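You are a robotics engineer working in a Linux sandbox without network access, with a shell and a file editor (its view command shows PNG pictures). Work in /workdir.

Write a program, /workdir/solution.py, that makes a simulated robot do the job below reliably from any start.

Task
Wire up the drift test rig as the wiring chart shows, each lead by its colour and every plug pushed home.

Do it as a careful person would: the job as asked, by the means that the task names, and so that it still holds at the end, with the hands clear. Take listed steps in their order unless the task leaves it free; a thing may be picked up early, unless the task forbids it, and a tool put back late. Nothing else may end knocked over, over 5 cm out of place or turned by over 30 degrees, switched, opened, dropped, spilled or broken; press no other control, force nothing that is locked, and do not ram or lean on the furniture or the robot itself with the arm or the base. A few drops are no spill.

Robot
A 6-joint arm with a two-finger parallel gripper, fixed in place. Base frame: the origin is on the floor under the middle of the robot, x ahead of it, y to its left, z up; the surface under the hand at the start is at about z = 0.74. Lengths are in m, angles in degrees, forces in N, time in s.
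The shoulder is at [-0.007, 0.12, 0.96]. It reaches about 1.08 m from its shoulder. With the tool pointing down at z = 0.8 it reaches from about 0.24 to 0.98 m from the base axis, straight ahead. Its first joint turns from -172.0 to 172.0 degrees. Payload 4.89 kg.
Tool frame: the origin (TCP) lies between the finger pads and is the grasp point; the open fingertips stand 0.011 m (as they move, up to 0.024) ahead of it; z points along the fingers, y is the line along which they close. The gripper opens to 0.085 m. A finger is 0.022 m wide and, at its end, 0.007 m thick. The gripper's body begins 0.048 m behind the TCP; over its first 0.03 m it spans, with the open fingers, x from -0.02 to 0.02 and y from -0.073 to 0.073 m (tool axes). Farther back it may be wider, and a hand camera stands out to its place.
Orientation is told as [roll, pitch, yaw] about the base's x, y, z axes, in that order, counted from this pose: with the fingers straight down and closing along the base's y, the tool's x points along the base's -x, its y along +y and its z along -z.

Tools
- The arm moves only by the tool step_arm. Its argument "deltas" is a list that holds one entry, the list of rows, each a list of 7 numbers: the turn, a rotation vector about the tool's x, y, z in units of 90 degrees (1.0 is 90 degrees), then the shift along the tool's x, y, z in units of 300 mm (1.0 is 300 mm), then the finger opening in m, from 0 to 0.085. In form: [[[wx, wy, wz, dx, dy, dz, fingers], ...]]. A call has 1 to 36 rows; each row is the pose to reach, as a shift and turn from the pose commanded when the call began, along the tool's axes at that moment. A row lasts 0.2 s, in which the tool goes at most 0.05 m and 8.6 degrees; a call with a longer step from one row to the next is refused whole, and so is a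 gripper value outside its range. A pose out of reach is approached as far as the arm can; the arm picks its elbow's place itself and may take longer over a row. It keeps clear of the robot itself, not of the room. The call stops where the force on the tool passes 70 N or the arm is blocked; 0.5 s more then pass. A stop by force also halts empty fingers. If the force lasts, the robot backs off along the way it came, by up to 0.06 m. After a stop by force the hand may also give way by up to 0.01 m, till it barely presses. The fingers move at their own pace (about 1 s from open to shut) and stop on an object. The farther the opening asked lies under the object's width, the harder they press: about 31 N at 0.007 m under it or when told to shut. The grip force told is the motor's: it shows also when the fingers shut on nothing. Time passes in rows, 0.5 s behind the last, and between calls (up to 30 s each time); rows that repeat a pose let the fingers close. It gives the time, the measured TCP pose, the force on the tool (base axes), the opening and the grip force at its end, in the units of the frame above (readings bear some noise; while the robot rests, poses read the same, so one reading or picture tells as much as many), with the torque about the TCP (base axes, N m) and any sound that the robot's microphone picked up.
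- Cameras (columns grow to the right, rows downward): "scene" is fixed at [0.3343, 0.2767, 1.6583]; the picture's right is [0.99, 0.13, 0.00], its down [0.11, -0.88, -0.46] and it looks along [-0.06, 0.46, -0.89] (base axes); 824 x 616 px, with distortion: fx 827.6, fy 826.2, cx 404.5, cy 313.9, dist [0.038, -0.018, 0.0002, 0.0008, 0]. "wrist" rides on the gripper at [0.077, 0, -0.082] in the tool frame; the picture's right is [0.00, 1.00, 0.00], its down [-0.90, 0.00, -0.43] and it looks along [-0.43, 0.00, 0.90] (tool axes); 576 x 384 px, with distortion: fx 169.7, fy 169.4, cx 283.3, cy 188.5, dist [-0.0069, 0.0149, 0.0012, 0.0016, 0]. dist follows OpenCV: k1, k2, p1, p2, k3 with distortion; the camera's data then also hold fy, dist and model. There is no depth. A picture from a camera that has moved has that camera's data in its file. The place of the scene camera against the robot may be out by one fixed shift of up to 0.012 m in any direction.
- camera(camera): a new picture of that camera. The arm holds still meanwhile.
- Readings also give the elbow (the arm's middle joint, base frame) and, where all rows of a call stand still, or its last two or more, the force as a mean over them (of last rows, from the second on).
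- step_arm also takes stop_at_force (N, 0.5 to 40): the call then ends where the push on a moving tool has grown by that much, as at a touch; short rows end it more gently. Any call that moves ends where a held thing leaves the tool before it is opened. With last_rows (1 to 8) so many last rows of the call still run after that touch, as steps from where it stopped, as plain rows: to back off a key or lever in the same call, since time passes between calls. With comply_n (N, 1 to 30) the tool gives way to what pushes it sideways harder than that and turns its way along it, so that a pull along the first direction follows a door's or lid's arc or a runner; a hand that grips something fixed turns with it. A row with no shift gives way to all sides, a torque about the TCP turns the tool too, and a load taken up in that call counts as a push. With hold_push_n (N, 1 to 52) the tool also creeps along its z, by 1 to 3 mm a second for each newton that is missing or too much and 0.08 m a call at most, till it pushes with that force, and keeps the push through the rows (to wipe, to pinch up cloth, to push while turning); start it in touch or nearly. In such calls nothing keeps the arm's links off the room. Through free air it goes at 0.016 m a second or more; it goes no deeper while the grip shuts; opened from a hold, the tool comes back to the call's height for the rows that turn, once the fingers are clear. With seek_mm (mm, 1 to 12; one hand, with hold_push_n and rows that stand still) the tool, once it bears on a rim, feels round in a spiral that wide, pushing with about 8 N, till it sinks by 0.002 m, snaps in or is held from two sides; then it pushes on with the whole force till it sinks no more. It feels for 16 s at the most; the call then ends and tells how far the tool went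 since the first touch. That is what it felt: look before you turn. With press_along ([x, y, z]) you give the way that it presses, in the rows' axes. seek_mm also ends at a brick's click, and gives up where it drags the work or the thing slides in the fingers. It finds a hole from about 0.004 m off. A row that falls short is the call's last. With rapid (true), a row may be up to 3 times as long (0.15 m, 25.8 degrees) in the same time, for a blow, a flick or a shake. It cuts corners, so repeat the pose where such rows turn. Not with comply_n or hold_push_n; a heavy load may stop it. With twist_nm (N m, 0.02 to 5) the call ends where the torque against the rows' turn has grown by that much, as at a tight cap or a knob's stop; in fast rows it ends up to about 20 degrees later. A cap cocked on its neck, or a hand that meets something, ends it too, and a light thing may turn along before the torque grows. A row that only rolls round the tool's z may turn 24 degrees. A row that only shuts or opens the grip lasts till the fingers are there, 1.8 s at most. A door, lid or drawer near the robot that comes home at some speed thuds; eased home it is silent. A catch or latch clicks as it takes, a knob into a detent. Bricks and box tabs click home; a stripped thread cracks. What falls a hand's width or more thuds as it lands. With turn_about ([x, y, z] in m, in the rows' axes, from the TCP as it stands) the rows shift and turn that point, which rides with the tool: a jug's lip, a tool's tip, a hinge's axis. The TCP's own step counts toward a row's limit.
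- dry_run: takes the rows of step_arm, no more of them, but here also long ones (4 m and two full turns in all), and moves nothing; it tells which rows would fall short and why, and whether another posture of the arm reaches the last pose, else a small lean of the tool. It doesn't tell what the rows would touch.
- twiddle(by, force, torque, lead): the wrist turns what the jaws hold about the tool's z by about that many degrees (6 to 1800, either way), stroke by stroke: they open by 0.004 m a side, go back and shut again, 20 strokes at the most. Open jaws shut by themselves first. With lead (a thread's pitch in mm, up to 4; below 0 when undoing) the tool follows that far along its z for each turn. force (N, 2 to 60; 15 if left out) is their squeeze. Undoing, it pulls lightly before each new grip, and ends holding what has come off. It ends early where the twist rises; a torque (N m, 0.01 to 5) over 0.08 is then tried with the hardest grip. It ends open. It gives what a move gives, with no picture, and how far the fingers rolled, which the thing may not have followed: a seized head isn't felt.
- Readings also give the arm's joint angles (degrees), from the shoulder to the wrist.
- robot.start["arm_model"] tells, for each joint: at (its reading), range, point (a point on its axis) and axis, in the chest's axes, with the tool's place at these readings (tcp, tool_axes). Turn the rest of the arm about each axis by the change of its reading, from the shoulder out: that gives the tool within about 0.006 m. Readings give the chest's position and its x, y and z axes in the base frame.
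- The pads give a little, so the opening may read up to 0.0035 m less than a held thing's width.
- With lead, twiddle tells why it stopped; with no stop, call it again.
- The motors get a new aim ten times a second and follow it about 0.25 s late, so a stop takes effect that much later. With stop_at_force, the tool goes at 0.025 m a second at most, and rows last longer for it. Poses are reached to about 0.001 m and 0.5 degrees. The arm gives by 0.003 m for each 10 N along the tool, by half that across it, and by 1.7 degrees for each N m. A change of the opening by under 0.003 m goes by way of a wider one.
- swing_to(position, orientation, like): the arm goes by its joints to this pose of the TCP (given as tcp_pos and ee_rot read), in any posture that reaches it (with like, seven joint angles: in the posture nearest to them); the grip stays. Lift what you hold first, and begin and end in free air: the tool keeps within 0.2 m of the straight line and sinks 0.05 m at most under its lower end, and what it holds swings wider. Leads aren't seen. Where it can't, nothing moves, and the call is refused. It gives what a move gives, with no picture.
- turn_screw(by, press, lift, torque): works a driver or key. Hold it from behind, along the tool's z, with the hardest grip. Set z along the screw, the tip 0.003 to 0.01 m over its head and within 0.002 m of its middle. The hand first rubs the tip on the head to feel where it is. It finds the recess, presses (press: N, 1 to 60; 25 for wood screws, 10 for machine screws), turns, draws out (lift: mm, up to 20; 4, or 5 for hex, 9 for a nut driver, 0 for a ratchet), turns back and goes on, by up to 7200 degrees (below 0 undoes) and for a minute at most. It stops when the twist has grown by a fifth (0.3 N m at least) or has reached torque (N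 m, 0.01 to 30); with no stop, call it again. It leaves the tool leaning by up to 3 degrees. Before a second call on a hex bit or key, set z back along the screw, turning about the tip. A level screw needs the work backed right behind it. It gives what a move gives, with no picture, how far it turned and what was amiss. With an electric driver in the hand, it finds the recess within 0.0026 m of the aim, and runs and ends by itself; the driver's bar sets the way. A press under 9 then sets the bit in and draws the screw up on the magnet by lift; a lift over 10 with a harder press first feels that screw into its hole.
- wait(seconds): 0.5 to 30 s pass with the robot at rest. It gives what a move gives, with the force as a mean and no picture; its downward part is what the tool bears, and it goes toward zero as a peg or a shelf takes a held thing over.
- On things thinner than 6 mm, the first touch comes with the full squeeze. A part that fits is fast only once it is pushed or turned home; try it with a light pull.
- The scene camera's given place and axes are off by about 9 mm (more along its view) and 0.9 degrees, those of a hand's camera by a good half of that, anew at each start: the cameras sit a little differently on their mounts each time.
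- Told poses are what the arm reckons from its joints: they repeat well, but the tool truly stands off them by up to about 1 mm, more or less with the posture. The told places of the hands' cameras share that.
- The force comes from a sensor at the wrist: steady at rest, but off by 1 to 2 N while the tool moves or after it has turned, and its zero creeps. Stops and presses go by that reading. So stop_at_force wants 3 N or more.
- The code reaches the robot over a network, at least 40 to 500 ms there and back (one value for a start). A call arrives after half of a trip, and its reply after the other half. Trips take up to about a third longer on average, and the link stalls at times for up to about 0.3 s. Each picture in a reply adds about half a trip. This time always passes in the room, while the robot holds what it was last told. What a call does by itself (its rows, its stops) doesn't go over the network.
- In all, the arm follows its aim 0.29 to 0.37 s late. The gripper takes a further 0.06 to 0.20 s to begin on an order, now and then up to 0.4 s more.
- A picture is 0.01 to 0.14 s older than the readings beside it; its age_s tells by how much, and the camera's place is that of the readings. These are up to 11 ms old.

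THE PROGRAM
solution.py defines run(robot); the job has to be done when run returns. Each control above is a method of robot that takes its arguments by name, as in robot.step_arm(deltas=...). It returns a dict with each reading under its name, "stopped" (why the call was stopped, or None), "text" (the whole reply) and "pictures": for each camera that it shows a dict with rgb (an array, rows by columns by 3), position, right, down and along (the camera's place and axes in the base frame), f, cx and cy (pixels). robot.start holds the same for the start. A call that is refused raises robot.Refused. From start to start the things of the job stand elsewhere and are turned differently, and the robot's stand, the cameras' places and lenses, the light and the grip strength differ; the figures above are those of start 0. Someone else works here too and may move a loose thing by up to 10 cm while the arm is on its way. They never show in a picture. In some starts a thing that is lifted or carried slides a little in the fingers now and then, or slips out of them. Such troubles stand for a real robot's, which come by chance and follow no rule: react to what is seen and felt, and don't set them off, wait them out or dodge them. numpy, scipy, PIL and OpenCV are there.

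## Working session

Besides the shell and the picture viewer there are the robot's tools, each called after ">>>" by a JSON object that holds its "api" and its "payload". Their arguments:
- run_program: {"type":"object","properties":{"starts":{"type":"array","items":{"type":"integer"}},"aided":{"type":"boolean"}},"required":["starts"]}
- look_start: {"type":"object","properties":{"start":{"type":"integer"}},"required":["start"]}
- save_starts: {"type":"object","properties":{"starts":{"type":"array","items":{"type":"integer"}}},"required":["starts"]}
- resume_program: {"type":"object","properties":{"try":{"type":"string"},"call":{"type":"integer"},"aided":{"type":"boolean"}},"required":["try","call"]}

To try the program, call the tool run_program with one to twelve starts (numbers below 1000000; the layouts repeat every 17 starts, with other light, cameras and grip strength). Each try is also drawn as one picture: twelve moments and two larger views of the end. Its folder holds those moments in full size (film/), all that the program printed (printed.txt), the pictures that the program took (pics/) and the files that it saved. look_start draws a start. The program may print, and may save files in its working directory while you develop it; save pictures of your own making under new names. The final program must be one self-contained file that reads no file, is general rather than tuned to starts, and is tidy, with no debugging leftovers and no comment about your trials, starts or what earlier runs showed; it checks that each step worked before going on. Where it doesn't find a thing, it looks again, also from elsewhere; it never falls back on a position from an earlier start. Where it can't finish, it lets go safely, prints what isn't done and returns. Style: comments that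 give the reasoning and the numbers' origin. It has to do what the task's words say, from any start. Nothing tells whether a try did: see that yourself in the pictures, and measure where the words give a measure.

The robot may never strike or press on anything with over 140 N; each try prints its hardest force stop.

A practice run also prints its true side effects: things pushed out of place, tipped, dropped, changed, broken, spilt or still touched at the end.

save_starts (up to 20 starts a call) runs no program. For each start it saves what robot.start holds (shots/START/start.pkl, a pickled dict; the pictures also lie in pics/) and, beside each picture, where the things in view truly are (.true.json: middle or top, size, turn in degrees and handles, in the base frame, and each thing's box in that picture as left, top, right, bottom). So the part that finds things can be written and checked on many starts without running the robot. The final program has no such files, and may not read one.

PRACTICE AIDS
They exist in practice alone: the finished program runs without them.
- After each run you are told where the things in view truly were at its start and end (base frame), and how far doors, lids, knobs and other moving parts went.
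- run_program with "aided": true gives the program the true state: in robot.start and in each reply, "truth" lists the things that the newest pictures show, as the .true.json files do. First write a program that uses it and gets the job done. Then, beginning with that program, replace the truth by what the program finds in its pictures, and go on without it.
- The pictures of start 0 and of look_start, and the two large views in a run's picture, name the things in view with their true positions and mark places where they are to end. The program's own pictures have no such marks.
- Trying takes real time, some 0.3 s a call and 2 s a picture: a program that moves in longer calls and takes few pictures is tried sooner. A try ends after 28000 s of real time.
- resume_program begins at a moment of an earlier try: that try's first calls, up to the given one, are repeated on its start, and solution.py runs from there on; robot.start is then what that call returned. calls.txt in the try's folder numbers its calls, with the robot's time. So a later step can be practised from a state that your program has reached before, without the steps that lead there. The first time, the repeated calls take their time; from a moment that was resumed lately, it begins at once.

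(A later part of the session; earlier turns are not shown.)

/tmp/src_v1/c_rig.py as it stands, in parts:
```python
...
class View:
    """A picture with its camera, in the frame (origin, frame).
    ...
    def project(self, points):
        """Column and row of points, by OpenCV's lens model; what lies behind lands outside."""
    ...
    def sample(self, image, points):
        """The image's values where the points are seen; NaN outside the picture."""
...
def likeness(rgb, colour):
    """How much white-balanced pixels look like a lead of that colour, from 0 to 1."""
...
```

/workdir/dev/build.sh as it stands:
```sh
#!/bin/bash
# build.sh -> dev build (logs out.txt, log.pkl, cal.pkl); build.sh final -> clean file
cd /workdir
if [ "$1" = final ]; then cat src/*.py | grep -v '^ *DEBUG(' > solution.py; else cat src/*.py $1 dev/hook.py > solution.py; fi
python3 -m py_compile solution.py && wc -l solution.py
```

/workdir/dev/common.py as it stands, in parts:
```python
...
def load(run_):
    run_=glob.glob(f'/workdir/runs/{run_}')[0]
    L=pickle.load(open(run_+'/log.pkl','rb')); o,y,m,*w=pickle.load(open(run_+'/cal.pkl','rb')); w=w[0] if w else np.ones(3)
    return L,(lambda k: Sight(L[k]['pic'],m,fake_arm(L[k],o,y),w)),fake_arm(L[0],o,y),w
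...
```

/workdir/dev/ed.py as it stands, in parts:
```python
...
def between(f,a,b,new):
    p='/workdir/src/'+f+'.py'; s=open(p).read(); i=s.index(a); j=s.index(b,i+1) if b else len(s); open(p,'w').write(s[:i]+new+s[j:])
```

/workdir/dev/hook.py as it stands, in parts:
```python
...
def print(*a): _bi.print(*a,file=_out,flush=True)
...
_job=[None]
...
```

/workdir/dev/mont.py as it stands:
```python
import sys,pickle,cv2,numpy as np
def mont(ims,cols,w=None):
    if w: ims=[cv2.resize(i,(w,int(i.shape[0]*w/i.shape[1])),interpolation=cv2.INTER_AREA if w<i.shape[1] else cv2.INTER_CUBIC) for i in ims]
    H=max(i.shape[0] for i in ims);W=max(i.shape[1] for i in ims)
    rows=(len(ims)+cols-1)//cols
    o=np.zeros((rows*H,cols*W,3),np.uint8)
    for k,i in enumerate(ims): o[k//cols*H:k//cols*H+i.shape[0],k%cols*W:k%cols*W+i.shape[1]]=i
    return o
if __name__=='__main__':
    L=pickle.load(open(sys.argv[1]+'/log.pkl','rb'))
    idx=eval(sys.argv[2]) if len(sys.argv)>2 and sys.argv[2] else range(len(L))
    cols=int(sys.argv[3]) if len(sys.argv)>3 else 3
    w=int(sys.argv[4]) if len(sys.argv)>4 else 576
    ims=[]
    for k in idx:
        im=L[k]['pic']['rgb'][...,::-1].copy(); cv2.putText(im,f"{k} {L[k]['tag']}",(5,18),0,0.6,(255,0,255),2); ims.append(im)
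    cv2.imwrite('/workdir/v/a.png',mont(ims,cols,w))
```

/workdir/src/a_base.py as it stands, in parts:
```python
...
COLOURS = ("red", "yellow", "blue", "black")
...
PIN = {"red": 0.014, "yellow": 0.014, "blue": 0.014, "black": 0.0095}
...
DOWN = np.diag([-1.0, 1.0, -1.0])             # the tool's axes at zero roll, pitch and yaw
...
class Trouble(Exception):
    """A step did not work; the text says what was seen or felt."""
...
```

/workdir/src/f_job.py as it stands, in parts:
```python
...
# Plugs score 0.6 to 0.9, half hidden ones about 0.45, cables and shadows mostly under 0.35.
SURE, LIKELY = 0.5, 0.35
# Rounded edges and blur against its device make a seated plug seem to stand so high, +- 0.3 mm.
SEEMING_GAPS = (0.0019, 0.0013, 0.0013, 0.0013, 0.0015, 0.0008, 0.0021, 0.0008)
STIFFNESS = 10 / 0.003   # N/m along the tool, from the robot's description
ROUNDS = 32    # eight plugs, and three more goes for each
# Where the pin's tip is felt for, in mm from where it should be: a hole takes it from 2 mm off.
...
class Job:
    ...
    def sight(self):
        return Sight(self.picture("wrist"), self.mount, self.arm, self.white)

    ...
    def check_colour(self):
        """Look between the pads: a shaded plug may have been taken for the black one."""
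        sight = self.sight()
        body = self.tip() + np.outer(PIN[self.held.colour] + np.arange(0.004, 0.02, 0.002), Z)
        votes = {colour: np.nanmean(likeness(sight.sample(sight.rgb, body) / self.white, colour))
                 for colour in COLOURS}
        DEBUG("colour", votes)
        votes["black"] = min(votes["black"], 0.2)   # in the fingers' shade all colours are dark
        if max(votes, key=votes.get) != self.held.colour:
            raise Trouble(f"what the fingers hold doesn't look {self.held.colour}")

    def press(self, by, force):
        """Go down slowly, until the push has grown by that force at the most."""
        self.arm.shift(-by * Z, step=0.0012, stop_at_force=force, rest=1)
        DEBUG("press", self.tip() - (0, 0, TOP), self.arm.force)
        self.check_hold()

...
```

```bash
cd /workdir && grep -n "colour\|held\|trying" runs/023_start203/out.txt | sed 's/np.float[0-9]*//g' | cut -c1-220; echo; grep -n -B22 -A3 "does not snap" runs/023_start202/out.txt | cut -c1-200; echo;  grep -n -B22 -A3 "does not snap" runs/023_start207/out.txt | cut -c1-200
```

```text
47:  > held Held(colour='yellow', tip=array([0.0135, 0.    , 0.0463]), slant=(39.90000000000001), width=0.012, side=(1.0)) 
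51:   . #34 pic 13 wrist sight<check_colour<plug_in<work
52:  > colour {'red': (0.0), 'yellow': (0.7395313745938483), 'blue': (0.0), 'black': (0.0)} 
91:  > held Held(colour='yellow', tip=array([0.0197, 0.    , 0.0423]), slant=(55.303517186947275), width=0.012, side=(1.0)) 
94:   . #63 pic 20 wrist sight<check_colour<plug_in<work
95:  > colour {'red': (0.0), 'yellow': (0.9509007505311418), 'blue': (0.0), 'black': (0.0)} 
138:  > held Held(colour='blue', tip=array([0.0136, 0.    , 0.0458]), slant=(39.90007923381178), width=0.012, side=(1.0)) 
142:   ! #95 t=204.7 step<move<carry<plug_in<work [0.5737, 0.5337, 0.8432] [-0.4, -39.8, 45.3] F [1.1, 1.3, -0.8] w 0.0 35.8 q7 -9.3 stopped in row 7: the held thing left the tool; the commanded pose is  
143:trying again: the blue plug has left the fingers
173:  > held Held(colour='red', tip=array([0.0209, 0.    , 0.0413]), slant=(55.10706820557769), width=0.012, side=(-1.0)) 
177:   . #119 pic 35 wrist sight<check_colour<plug_in<work
178:  > colour {'red': (0.9457976503374207), 'yellow': (0.0), 'blue': (0.0), 'black': (0.0)} 
217:  > held Held(colour='red', tip=array([0.0172, 0.    , 0.0443]), slant=(48.02985292978758), width=0.012, side=(-1.0)) 
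220:   . #148 pic 42 wrist sight<check_colour<plug_in<work
221:  > colour {'red': (0.9308826222902347), 'yellow': (0.0), 'blue': (0.0), 'black': (0.0)} 
262:  > held Held(colour='blue', tip=array([0.0106, 0.    , 0.0466]), slant=(32.1868182335056), width=0.012, side=(1.0)) 
266:   . #180 pic 50 wrist sight<check_colour<plug_in<work
267:  > colour {'red': (0.0), 'yellow': (0.0), 'blue': (0.1828931540167704), 'black': (0.8437436050917646)} 
268:trying again: what the fingers hold doesn't look blue
300:  > held Held(colour='black', tip=array([0.0099, 0.    , 0.0424]), slant=(39.70010392454402), width=0.012, side=(1.0)) 
304:   . #208 pic 58 wrist sight<check_colour<plug_in<work
305:  > colour {'red': (0.0019152034364587449), 'yellow': (0.0), 'blue': (0.0), 'black': (1.0)} 
344:  > held Held(colour='black', tip=array([0.0134, 0.    , 0.0412]), slant=(48.060397932379004), width=0.012, side=(1.0)) 
347:   . #237 pic 65 wrist sight<check_colour<plug_in<work
348:  > colour {'red': (0.00010547844518495014), 'yellow': (0.0024645854323146347), 'blue': (0.0), 'black': (1.0)} 
387:  > held Held(colour='blue', tip=array([0.0128, 0.    , 0.0462]), slant=(40.00022405966898), width=0.012, side=(1.0)) 
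391:   . #269 pic 73 wrist sight<check_colour<plug_in<work
392:  > colour {'red': (0.0), 'yellow': (0.0), 'blue': (0.4887572692277887), 'black': (0.47966922987913124)} 
431:  > held Held(colour='blue', tip=array([0.017 , 0.    , 0.0445]), slant=(47.659236717614284), width=0.012, side=(1.0)) 
434:   . #298 pic 80 wrist sight<check_colour<plug_in<work
435:  > colour {'red': (0.0), 'yellow': (0.0), 'blue': (0.7452285676547619), 'black': (0.07977000328561742)} 

51-   . #34 pic 13 wrist sight<check_colour<plug_in<work
52-  > colour {'red': np.float64(0.9112539371385473), 'yellow': np.float64(0.0), 'blue': np.float64(0.0), 'black': np.float64(0.0)} 
53-   . #35 t=69.1 step<move<find_hole<plug_in<work [0.4588, 0.7917, 0.8427] [0.2, -39.8, 44.8] F [-3.9, 4.1, 2.2] w 0.0127 20.9 q7 9.1  
54-   . #36 t=70.9 step<find_hole<plug_in<work [0.4589, 0.7919, 0.8336] [0.2, -39.8, 44.8] F [-0.2, 0.0, 0.2] w 0.0127 21.1 q7 9.1  
55-  > hover [-0.0002  0.0002  0.0036] [-0.1415  0.1413  0.2   ] 
56-   . #37 t=74.4 step<press<find_hole<plug_in [0.4599, 0.7922, 0.8259] [0.2, -40.5, 44.7] F [0.8, 0.0, 11.7] w 0.0123 20.2 q7 9.1  
57-  > press [ 0.0013 -0.0874 -0.0038] [ 0.5662 -0.5652 11.7   ] 
58-   . #38 t=78.2 step<press<push_home<seat [0.4623, 0.7938, 0.8162] [0.1, -41.5, 44.6] F [8.6, 4.0, 20.8] w 0.012 20.3 q7 9.0  
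59-  > press [ 0.0049 -0.088  -0.0131] [ 8.9123 -3.2453 20.8   ] 
60-   . #39 t=80.0 step<press<push_home<seat [0.4615, 0.7932, 0.8112] [0.2, -41.3, 44.7] F [4.2, 2.4, 21.6] w 0.012 21.0 q7 9.0  
61-  > press [ 0.0037 -0.0878 -0.0182] [ 4.668  -1.2689 21.6   ] 
62-   . #40 t=81.5 step<press<push_home<seat [0.4614, 0.7931, 0.8111] [0.2, -41.5, 44.7] F [4.5, 2.9, 26.3] w 0.012 21.2 q7 8.9  
63-  > press [ 0.0037 -0.0878 -0.0182] [ 5.2335 -1.127  26.3   ] 
64-   . #41 t=82.7 step<unload<is_caught<seat [0.4615, 0.7933, 0.8112] [0.1, -41.0, 44.8] F [5.4, 4.7, 13.8] w 0.012 21.0 q7 9.0  
65-   . #42 t=83.9 step<unload<is_caught<seat [0.4606, 0.7926, 0.8113] [0.1, -40.5, 44.8] F [3.8, 2.8, 7.9] w 0.012 21.0 q7 9.0  
66-   . #43 t=85.0 step<unload<is_caught<seat [0.4596, 0.7925, 0.8113] [0.1, -40.1, 44.8] F [2.2, 0.2, 3.1] w 0.012 21.1 q7 9.1  
67-   . #44 t=86.2 step<unload<is_caught<seat [0.4588, 0.7918, 0.8115] [0.2, -39.8, 44.8] F [0.5, -0.1, -0.5] w 0.012 20.2 q7 9.1  
68-   . #45 t=87.8 step<is_caught<seat<plug_in [0.4578, 0.7933, 0.8117] [0.2, -39.8, 44.8] F [0.2, -0.2, 0.0] w 0.012 20.5 q7 9.2  
69-   . #46 t=89.6 step<is_caught<seat<plug_in [0.4604, 0.7905, 0.8117] [0.2, -39.8, 44.8] F [0.5, -0.1, -0.4] w 0.012 20.9 q7 9.0  
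70-   . #47 t=91.2 step<is_caught<seat<plug_in [0.4585, 0.7917, 0.8119] [0.2, -39.8, 44.8] F [0.5, -0.1, 0.3] w 0.012 20.7 q7 9.1  
71-  > caught [[ 0.1134 -0.3676 -0.13  ]; [ 0.1205 -0.3747 -0.21  ]; [ 0.3538 -0.2543  0.08  ]] 
72-   . #48 t=94.7 step<move<withdraw<seat<plug_in [0.4587, 0.7918, 0.8375] [0.2, -39.8, 44.8] F [0.6, 0.0, -0.4] w 0.012 20.7 q7 9.1  
73:trying again: the red plug does not snap into logger 1
74-   . #49 t=96.3 step<move<lift_to_front<put_down<free_hand [0.431, 0.7645, 0.8496] [-0.4, -39.8, 45.2] F [1.1, -0.2, -0.3] w 0.012 21.1 q7 9.4  
75-   . #50 t=103.5 step<move<put_down<free_hand<work [0.3943, 0.7298, 0.9501] [-0.1, 50.0, -154.8] F [4.2, -4.4, -2.2] w 0.012 20.8 q7 -152.6  
76-   . #51 t=106.0 step<move<put_down<free_hand<work [0.4133, 0.7098, 0.8184] [-0.2, 50.4, -155.4] F [3.7, -3.8, -1.7] w 0.012 20.6 q7 -154.1  

360-  > held Held(colour='black', tip=array([0.0171, 0.    , 0.039 ]), slant=np.float64(55.093873865923086), width=0.0124, side=np.float64(-1.0)) 
361-   . #246 t=454.4 step<move<lift_to_front<carry<plug_in [0.4698, 0.4931, 0.8346] [-0.1, -55.1, 45.1] F [1.0, 1.0, -1.1] w 0.0124 25.5 q7 -5.8  
362-   . #247 t=457.5 step<move<carry<plug_in<work [0.4271, 0.609, 0.835] [0.0, -55.0, 44.5] F [1.3, 1.0, -1.0] w 0.0124 24.9 q7 2.8  
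363-   . #248 pic 65 wrist sight<check_colour<plug_in<work
364-  > colour {'red': np.float64(0.0012359021810894133), 'yellow': np.float64(0.0), 'blue': np.float64(0.0), 'black': np.float64(1.0)} 
365-   . #249 t=458.9 step<move<find_hole<plug_in<work [0.4272, 0.6089, 0.8338] [0.1, -55.0, 45.0] F [1.6, 0.6, -1.2] w 0.0124 24.8 q7 2.4  
366-   . #250 t=460.6 step<find_hole<plug_in<work [0.4268, 0.6085, 0.8251] [0.1, -55.0, 45.0] F [1.2, -0.5, 0.5] w 0.0124 24.6 q7 2.4  
367-  > hover [-0.0001  0.0001  0.0032] [ 0.4963 -1.2015  0.5   ] 
368-   . #251 t=464.3 step<press<find_hole<plug_in [0.4257, 0.6073, 0.8146] [-0.1, -55.9, 45.0] F [-2.8, -3.3, 8.6] w 0.0124 24.3 q7 2.4  
369-  > press [-0.0012 -0.1951 -0.007 ] [-4.3129 -0.3585  8.6   ] 
370-   . #252 t=467.2 step<press<push_home<seat [0.4265, 0.6083, 0.8081] [0.0, -56.1, 45.0] F [-1.1, -0.4, 13.6] w 0.012 24.9 q7 2.4  
371-  > press [ 0.0002 -0.1949 -0.0134] [-1.0612  0.4938 13.6   ] 
372-   . #253 t=469.3 step<press<push_home<seat [0.4263, 0.6081, 0.8078] [0.0, -56.8, 45.0] F [-1.3, -1.2, 27.3] w 0.012 24.8 q7 2.4  
373-  > press [ 0.0004 -0.1949 -0.0134] [-1.7678  0.0687 27.3   ] 
374-   . #254 t=470.5 step<unload<is_caught<seat [0.4265, 0.6083, 0.8081] [0.0, -55.9, 45.0] F [-0.5, 0.0, 10.6] w 0.012 25.3 q7 2.4  
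375-   . #255 t=471.8 step<unload<is_caught<seat [0.4266, 0.6084, 0.8084] [0.1, -55.5, 45.0] F [0.5, 0.0, 3.0] w 0.012 24.9 q7 2.4  
376-   . #256 t=473.0 step<unload<is_caught<seat [0.4267, 0.6084, 0.8086] [0.1, -55.3, 45.0] F [0.1, 0.7, 0.9] w 0.012 24.4 q7 2.4  
377-   . #257 t=474.6 step<is_caught<seat<plug_in [0.4256, 0.6103, 0.8084] [0.1, -55.2, 45.0] F [1.1, -0.4, 0.5] w 0.012 24.6 q7 2.5  
378-   . #258 t=476.5 step<is_caught<seat<plug_in [0.4282, 0.6071, 0.8084] [0.1, -55.2, 45.0] F [0.7, 0.5, 0.4] w 0.012 24.9 q7 2.3  
379-   . #259 t=478.1 step<is_caught<seat<plug_in [0.4263, 0.6086, 0.8087] [0.1, -55.2, 45.0] F [0.1, 0.1, 0.8] w 0.012 24.7 q7 2.4  
380-  > caught [[ 0.3407 -1.131   0.44  ]; [0.7212 0.0432 0.34  ]; [-0.      0.0283  0.8   ]] 
381-   . #260 t=481.2 step<move<withdraw<seat<plug_in [0.4265, 0.6086, 0.8297] [0.1, -55.2, 45.0] F [1.1, -0.2, 0.5] w 0.012 24.8 q7 2.4  
382:trying again: the black plug does not snap into logger 5 V
383-   . #261 t=482.9 step<move<lift_to_front<put_down<free_hand [0.3988, 0.5806, 0.8416] [0.1, -55.2, 45.0] F [-0.8, 0.7, 1.2] w 0.012 24.7 q7 2.6  
384-   . #262 t=484.5 step<move<put_down<free_hand<work [0.432, 0.5331, 0.8416] [0.1, -55.2, 44.6] F [0.4, -0.2, 0.6] w 0.012 25.1 q7 -1.2  
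385-   . #263 t=488.2 step<put_down<free_hand<work [0.432, 0.5333, 0.787] [0.1, -55.2, 44.6] F [0.3, 0.4, 0.4] w 0.012 25.0 q7 -1.2  
```

View /workdir/runs/023_start203/film.png

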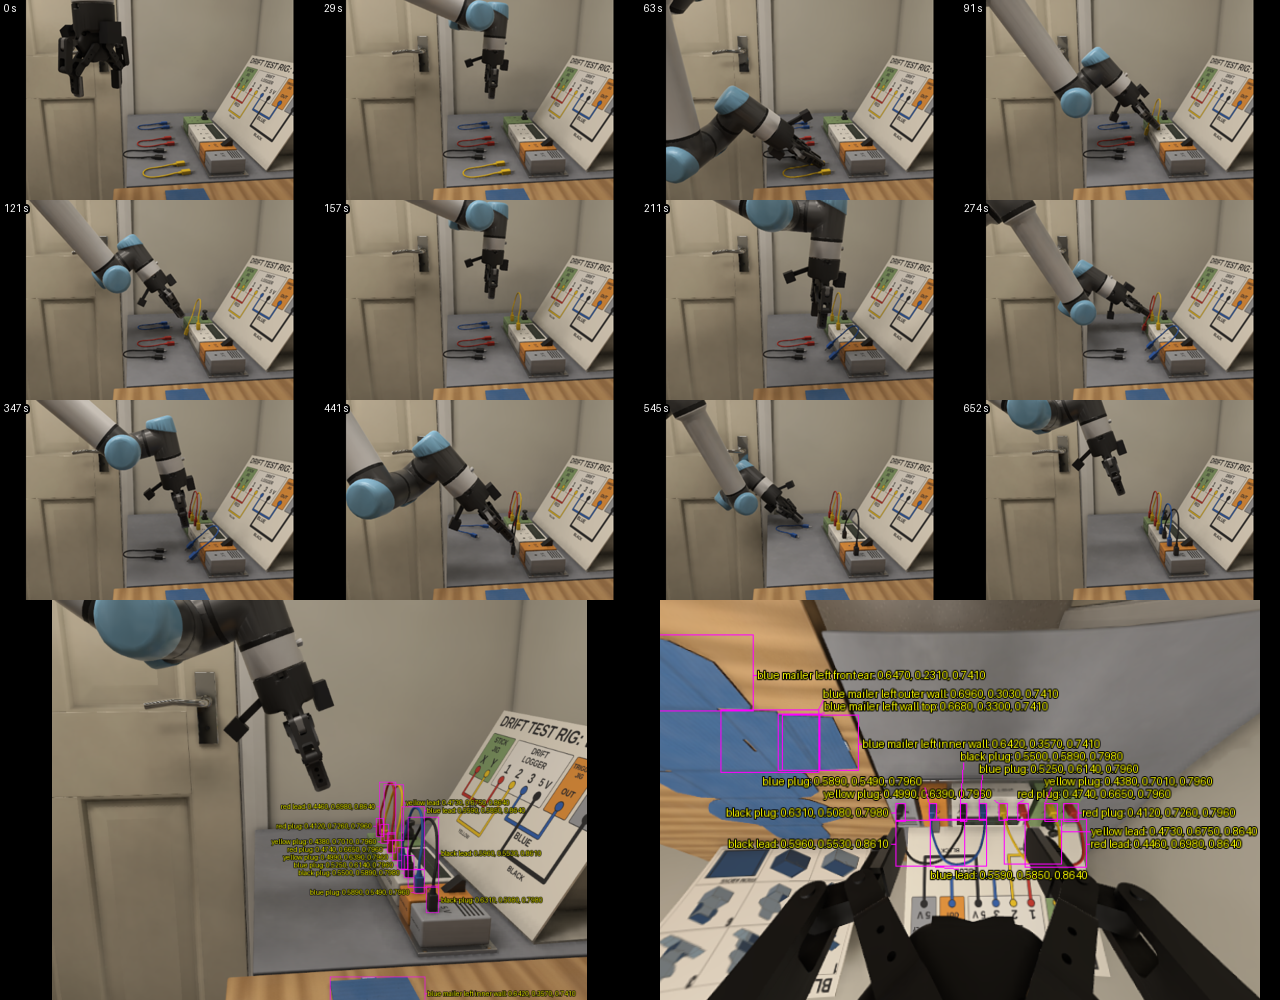

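```bash
cd /workdir && python3 dev/mont.py runs/023_start203 "[50,73,58,80]" 2 576; grep -h "> colour" runs/0*/out.txt | sed 's/np.float[0-9]*//g; s/[()]//g; s/.*colour //' | python3 -c "
import sys,numpy as np
R=[]
for l in sys.stdin:
    try: d=eval(l.replace('nan','float(\"nan\")')); R.append([d[c] for c in ('red','yellow','blue','black')])
    except Exception as e: pass
R=np.array(R); print(len(R), np.isnan(R).any(1).sum())
m=R[:,:3].max(1); print(np.sort(m[(m>0.005)&(m<0.6)]).round(2))
"
```

```text
545 0
[0.01 0.01 0.01 0.01 0.01 0.01 0.01 0.01 0.01 0.01 0.01 0.01 0.01 0.01
 0.01 0.02 0.03 0.03 0.04 0.05 0.06 0.15 0.18 0.26 0.28 0.31 0.34 0.35
 0.35 0.36 0.38 0.4  0.41 0.41 0.41 0.41 0.43 0.44 0.44 0.45 0.46 0.47
 0.47 0.47 0.47 0.48 0.48 0.48 0.49 0.49 0.49 0.49 0.49 0.5  0.5  0.5
 0.5  0.51 0.51 0.52 0.52 0.52 0.53 0.53 0.53 0.54 0.55 0.55 0.55 0.55
 0.55 0.55 0.55 0.55 0.56 0.56 0.57 0.58 0.58 0.58 0.59 0.59 0.59 0.59
 0.59 0.59 0.6 ]
```

View /workdir/v/a.png

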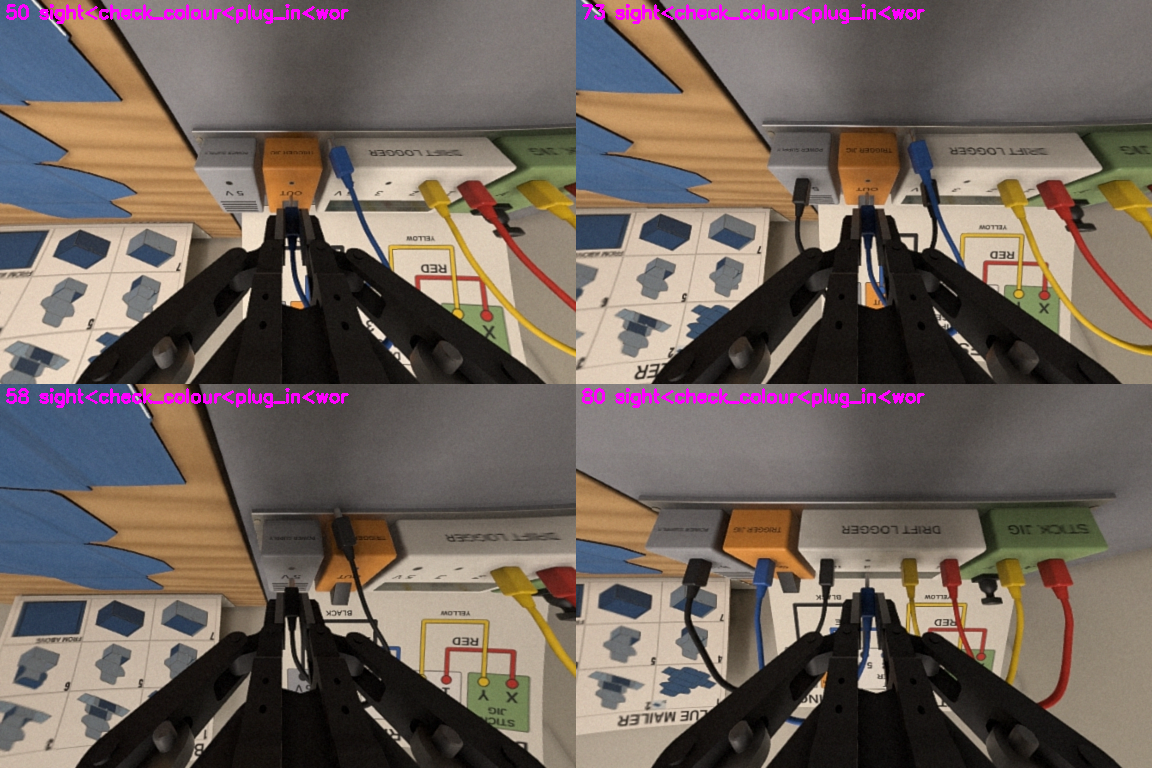

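```bash
cd /workdir && python3 - <<'E'
import glob,re,numpy as np
R={}
for f in sorted(glob.glob('runs/0*/out.txt')):
    c=None
    for l in open(f):
        m=re.search(r"> held Held\(colour='(\w+)'",l)
        if m: c=m.group(1)
        if '> colour' in l and c:
            s=re.sub(r'np.float\d*|[()]','',l.split('colour ',1)[1])
            d=eval(s)
            own=d[c]; other=max(v for k,v in d.items() if k not in(c,'black'))
            R.setdefault(c,[]).append((round(own,2),round(other,2),f.split('/')[1]))
for c,v in R.items():
    print(c,len(v),'least own',sorted(v)[:4],'\n    most other',sorted(v,key=lambda x:-x[1])[:4])
E
```

```text
yellow 136 least own [(0.59, 0.0, '013_start44'), (0.59, 0.0, '013_start47'), (0.66, 0.0, '021_start117'), (0.67, 0.0, '023_start202')] 
    most other [(0.68, 0.0, '010_start0'), (0.86, 0.0, '010_start0'), (0.79, 0.0, '010_start1'), (0.93, 0.0, '010_start1')]
black 136 least own [(0.95, 0.0, '023_start202'), (0.97, 0.04, '023_start201'), (0.98, 0.15, '023_start201'), (0.99, 0.01, '023_start202')] 
    most other [(0.98, 0.15, '023_start201'), (1.0, 0.06, '021_start128'), (0.99, 0.05, '023_start211'), (0.97, 0.04, '023_start201')]
red 134 least own [(0.68, 0.0, '021_start117'), (0.71, 0.0, '011_start25'), (0.71, 0.0, '011_start29'), (0.71, 0.0, '013_start35')] 
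    most other [(0.74, 0.0, '010_start0'), (0.95, 0.0, '010_start0'), (0.81, 0.0, '010_start1'), (0.88, 0.0, '010_start1')]
blue 139 least own [(0.18, 0.0, '023_start203'), (0.26, 0.0, '013_start34'), (0.28, 0.0, '023_start201'), (0.31, 0.0, '023_start202')] 
    most other [(0.77, 0.0, '010_start0'), (0.82, 0.0, '010_start0'), (0.71, 0.0, '010_start1'), (0.75, 0.0, '010_start1')]
```

```bash
cd /workdir && ls runs | sed 's/_start.*//' | uniq -c | tr '\n' ' '; ls dev | tr '\n' ' '; cat > dev/t40.py <<'E'
import glob,re,pickle,numpy as np,sys
sys.path.insert(0,'/workdir')
src=''.join(open(f).read() for f in sorted(glob.glob('/workdir/src/*.py')))
DEBUG=lambda *a:None
exec(src)
out=[]
for d in sorted(glob.glob('runs/0*')):
    try: lines=open(d+'/out.txt').read().splitlines()
    except: continue
    if not any('> colour' in l for l in lines): continue
    try:
        log=pickle.load(open(d+'/log.pkl','rb')); origin,yaw,mount,white=pickle.load(open(d+'/cal.pkl','rb'))
    except Exception as e: continue
    for l in lines:
        m=re.search(r"> held Held\(colour='(\w+)', tip=array\((\[.*?\])\)",l)
        if m: c=m.group(1); tip=np.array(eval(m.group(2)))
        m=re.search(r"pic (\d+) wrist sight<check_colour",l)
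        if m:
            e=log[int(m.group(1))]; o=e['o']
            out.append(dict(run=d,k=int(m.group(1)),c=c,tip=tip,pic=e['pic'],pos=o['tcp_pos'],rot=o['ee_rot'],mount=mount,white=white))
pickle.dump(out,open('dev/cc.pkl','wb')); print(len(out))
E
python3 dev/t40.py
```

```text
      1 002       1 003       1 004       1 005       8 006       1 007       4 008       1 009       6 010       8 011       1 012       6 013       8 014      12 015       3 016       1 017       1 018       1 019       1 020      10 021       1 022      12 023 ba0.py brief.sh build.sh cal.sh cal0.pkl common.py e1.py e2.py e3.py e4.py e5.py ed.py eh.py faults.py g0.py g1.py g2.py hook.py lib0.py mont.py moved.py near.sh ortho.py sum.sh t30.py t31.py t32.py t_clut.py t_fp.py t_lay.py t_plan.py t_plug.py t_rig.py x0.py x20.py x21.py x22.py 541
```

```bash
cd /workdir && cat > dev/t41.py <<'E'
import glob,re,pickle,numpy as np,sys
src=''.join(open(f).read() for f in sorted(glob.glob('/workdir/src/*.py')))
DEBUG=lambda *a:None
exec(src)
np.set_printoptions(precision=2,suppress=True,linewidth=200)
D=pickle.load(open('dev/cc.pkl','rb'))
R={c:[] for c in COLOURS}; crops=[]
for e in D:
    ax=Rotation.from_euler('xyz',e['rot'],degrees=True).as_matrix()@DOWN
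    tip=e['pos']+ax@e['tip']; v=View(e['pic'],e['mount'])
    body=tip+np.outer(PIN[e['c']]+np.arange(0.004,0.02,0.002),Z)
    s=v.sample(v.rgb,body)/e['white']
    wide=body[:,None]+np.outer(np.arange(-0.002,0.0021,0.001),ax[:,1])
    m=(v.sample(v.rgb,wide)/e['white']).mean((0,1))
    R[e['c']].append((float(likeness(s,'blue').mean()),float(likeness(m,'blue')),m,e['run'][5:],e['k'],v.project(body.mean(0)),e))
for c in('blue','black'):
    print(c)
    rows=sorted(R[c],key=lambda r:(r[2][2]-r[2][0])/(r[2][2]+15)*(1 if c=='blue' else -1))[:8]
    for r in rows:
        print('  %.2f %.2f'%r[:2],r[2],'ratio %.2f'%((r[2][2]-r[2][0])/(r[2][2]+15)),'g %.2f'%((r[2][2]-r[2][1])/(r[2][2]+15)),*r[3:5])
    crops.append(np.hstack([cv2.resize(np.asarray(r[6]['pic']['rgb'])[int(r[5][1])-25:int(r[5][1])+55,int(r[5][0])-20:int(r[5][0])+20],None,fx=4,fy=4) for r in rows]))
cv2.imwrite('v/a.png',np.vstack(crops)[...,::-1])
E
python3 dev/t41.py
```

```text
blue
  0.18 0.19 [ 9.03 10.65 17.09] ratio 0.25 g 0.20 023_start203 50
  0.28 0.25 [18.54 19.52 31.54] ratio 0.28 g 0.26 023_start201 13
  0.26 0.30 [12.16 15.26 23.78] ratio 0.30 g 0.22 013_start34 123
  0.31 0.31 [19.49 22.12 34.47] ratio 0.30 g 0.25 023_start202 36
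  0.35 0.34 [ 8.92 11.47 20.  ] ratio 0.32 g 0.24 015_start102 43
  0.34 0.37 [19.36 22.86 36.19] ratio 0.33 g 0.26 023_start211 43
  0.36 0.38 [14.75 17.75 29.49] ratio 0.33 g 0.26 023_start205 28
  0.36 0.38 [17.02 21.23 33.08] ratio 0.33 g 0.25 015_start101 28
black
  0.00 0.00 [16.64 17.03 17.85] ratio 0.04 g 0.03 014_start60 42
  0.00 0.00 [14.62 15.08 15.39] ratio 0.03 g 0.01 014_start60 49
  0.00 0.00 [25.29 25.82 26.28] ratio 0.02 g 0.01 021_start123 95
  0.00 0.00 [6.78 6.85 6.95] ratio 0.01 g 0.00 011_start29 65
  0.00 0.00 [ 9.92  9.95 10.07] ratio 0.01 g 0.00 015_start111 58
  0.00 0.00 [6.75 6.77 6.88] ratio 0.01 g 0.01 014_start67 83
  0.00 0.00 [12.97 13.13 13.11] ratio 0.00 g -0.00 021_start119 27
  0.00 0.00 [10.47 10.52 10.42] ratio -0.00 g -0.00 021_start123 80
```

View /workdir/v/a.png

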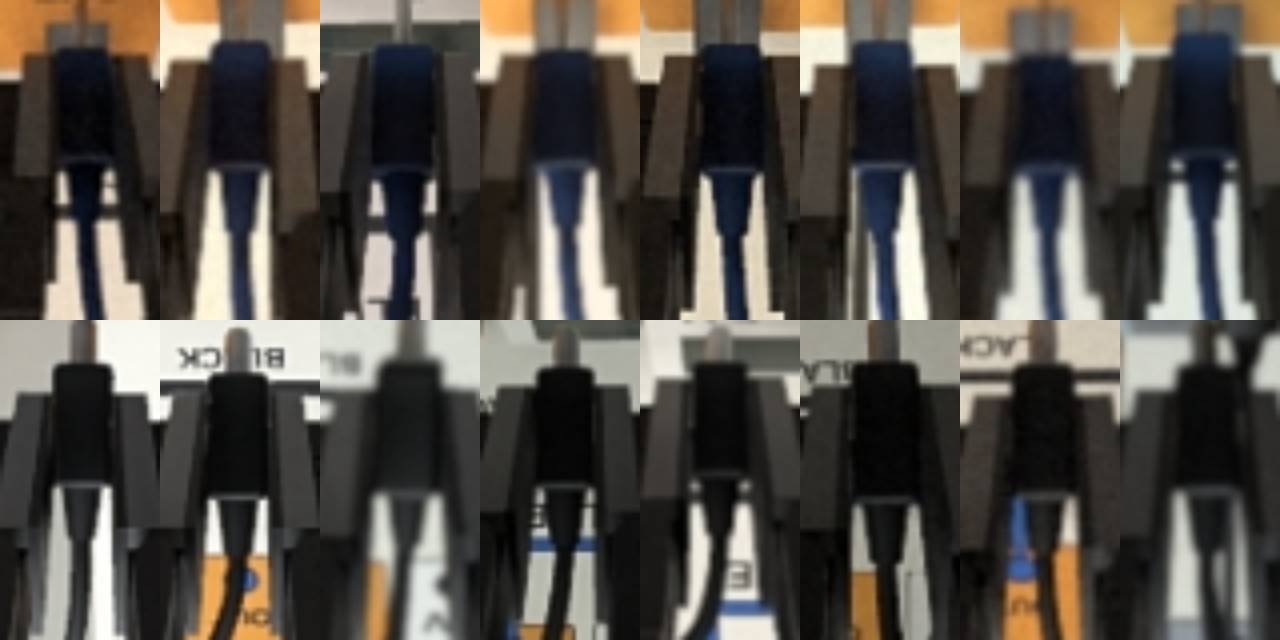

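```bash
cd /workdir && python3 - <<'E'
p='src/f_job.py'; s=open(p).read()
a=s.index("        votes = {colour: np.nanmean(likeness(sight.sample(sight.rgb, body)")
b=s.index("    def press(self")
s=s[:a]+'''        seen = sight.sample(sight.rgb, body) / self.white
        DEBUG("colour", {colour: np.nanmean(likeness(seen, colour)) for colour in COLOURS})
        looks = next((colour for colour, least in SHADED.items()
                      if np.nanmean(likeness(seen, colour)) > least), "black")
        if looks != self.held.colour:
            raise Trouble(f"what the fingers hold looks {looks}, not {self.held.colour}")

'''+s[b:]
s=s.replace('''SURE, LIKELY = 0.5, 0.35
''','''SURE, LIKELY = 0.5, 0.35
# In the fingers' shade, red and yellow keep a likeness of 0.6 and blue one of 0.2, while black
# gets up to 0.15 for red and none for blue. These limits lie between.
SHADED = {"red": 0.38, "yellow": 0.3, "blue": 0.06}
''')
open(p,'w').write(s)
E
cat > dev/t42.py <<'E'
import glob,re,pickle,numpy as np,sys
src=''.join(open(f).read() for f in sorted(glob.glob('/workdir/src/*.py')))
DEBUG=lambda *a:None
exec(src)
D=pickle.load(open('dev/cc.pkl','rb')); bad=0; M={}
for e in D:
    ax=Rotation.from_euler('xyz',e['rot'],degrees=True).as_matrix()@DOWN
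    tip=e['pos']+ax@e['tip']; v=View(e['pic'],e['mount'])
    body=tip+np.outer(PIN[e['c']]+np.arange(0.004,0.02,0.002),Z)
    seen=v.sample(v.rgb,body)/e['white']
    looks = next((colour for colour, least in SHADED.items() if np.nanmean(likeness(seen, colour)) > least), "black")
    bad+=looks!=e['c']; M.setdefault(e['c'],[]).append([likeness(seen,c).mean() for c in SHADED])
print(len(D),'wrong',bad)
for c,v in M.items(): print(c,np.min(v,0).round(2),np.max(v,0).round(2))
E
python3 dev/t42.py; grep -h "> gap" runs/023*/out.txt | python3 -c "
import sys,numpy as np
G={}
for l in sys.stdin:
    _,_,s,g=l.split()[:4]; G.setdefault(int(s),[]).append(float(g)*1000)
for s in sorted(G): print(s,len(G[s]),np.round([min(G[s]),np.mean(G[s]),max(G[s])],2))"
```

```text
541 wrong 0
yellow [0.   0.67 0.  ] [0.   0.97 0.  ]
black [0. 0. 0.] [0.15 0.04 0.  ]
red [0.68 0.   0.  ] [1. 0. 0.]
blue [0.   0.   0.18] [0.   0.   0.88]
0 15 [1.43 1.99 2.57]
1 18 [1.04 1.35 1.93]
2 21 [0.96 1.42 1.91]
3 18 [0.8  1.36 1.68]
4 14 [1.17 1.57 1.89]
5 17 [0.31 0.81 1.74]
6 22 [1.37 2.35 2.93]
7 20 [0.3  0.85 1.31]
```

```bash
cd /workdir && cat > dev/doubt.py <<'E'

# practice only: make the last look doubt two sockets once each
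_sg=seating_gap; _doubt=[None]
def seating_gap(sights,colour,socket):
    g=_sg(sights,colour,socket); j=_job[0]
    if _doubt[0] is None:
        k=int(abs(j.mount[0])*1e7)%4; _doubt[0]={k,4+(k+1)%4}
    if min(j.pushes)>0 and socket in _doubt[0]:
        _doubt[0].discard(socket); print('INJECT doubt',socket); return g+0.0016
    return g
E
dev/build.sh dev/doubt.py
```

```text
1389 solution.py
```

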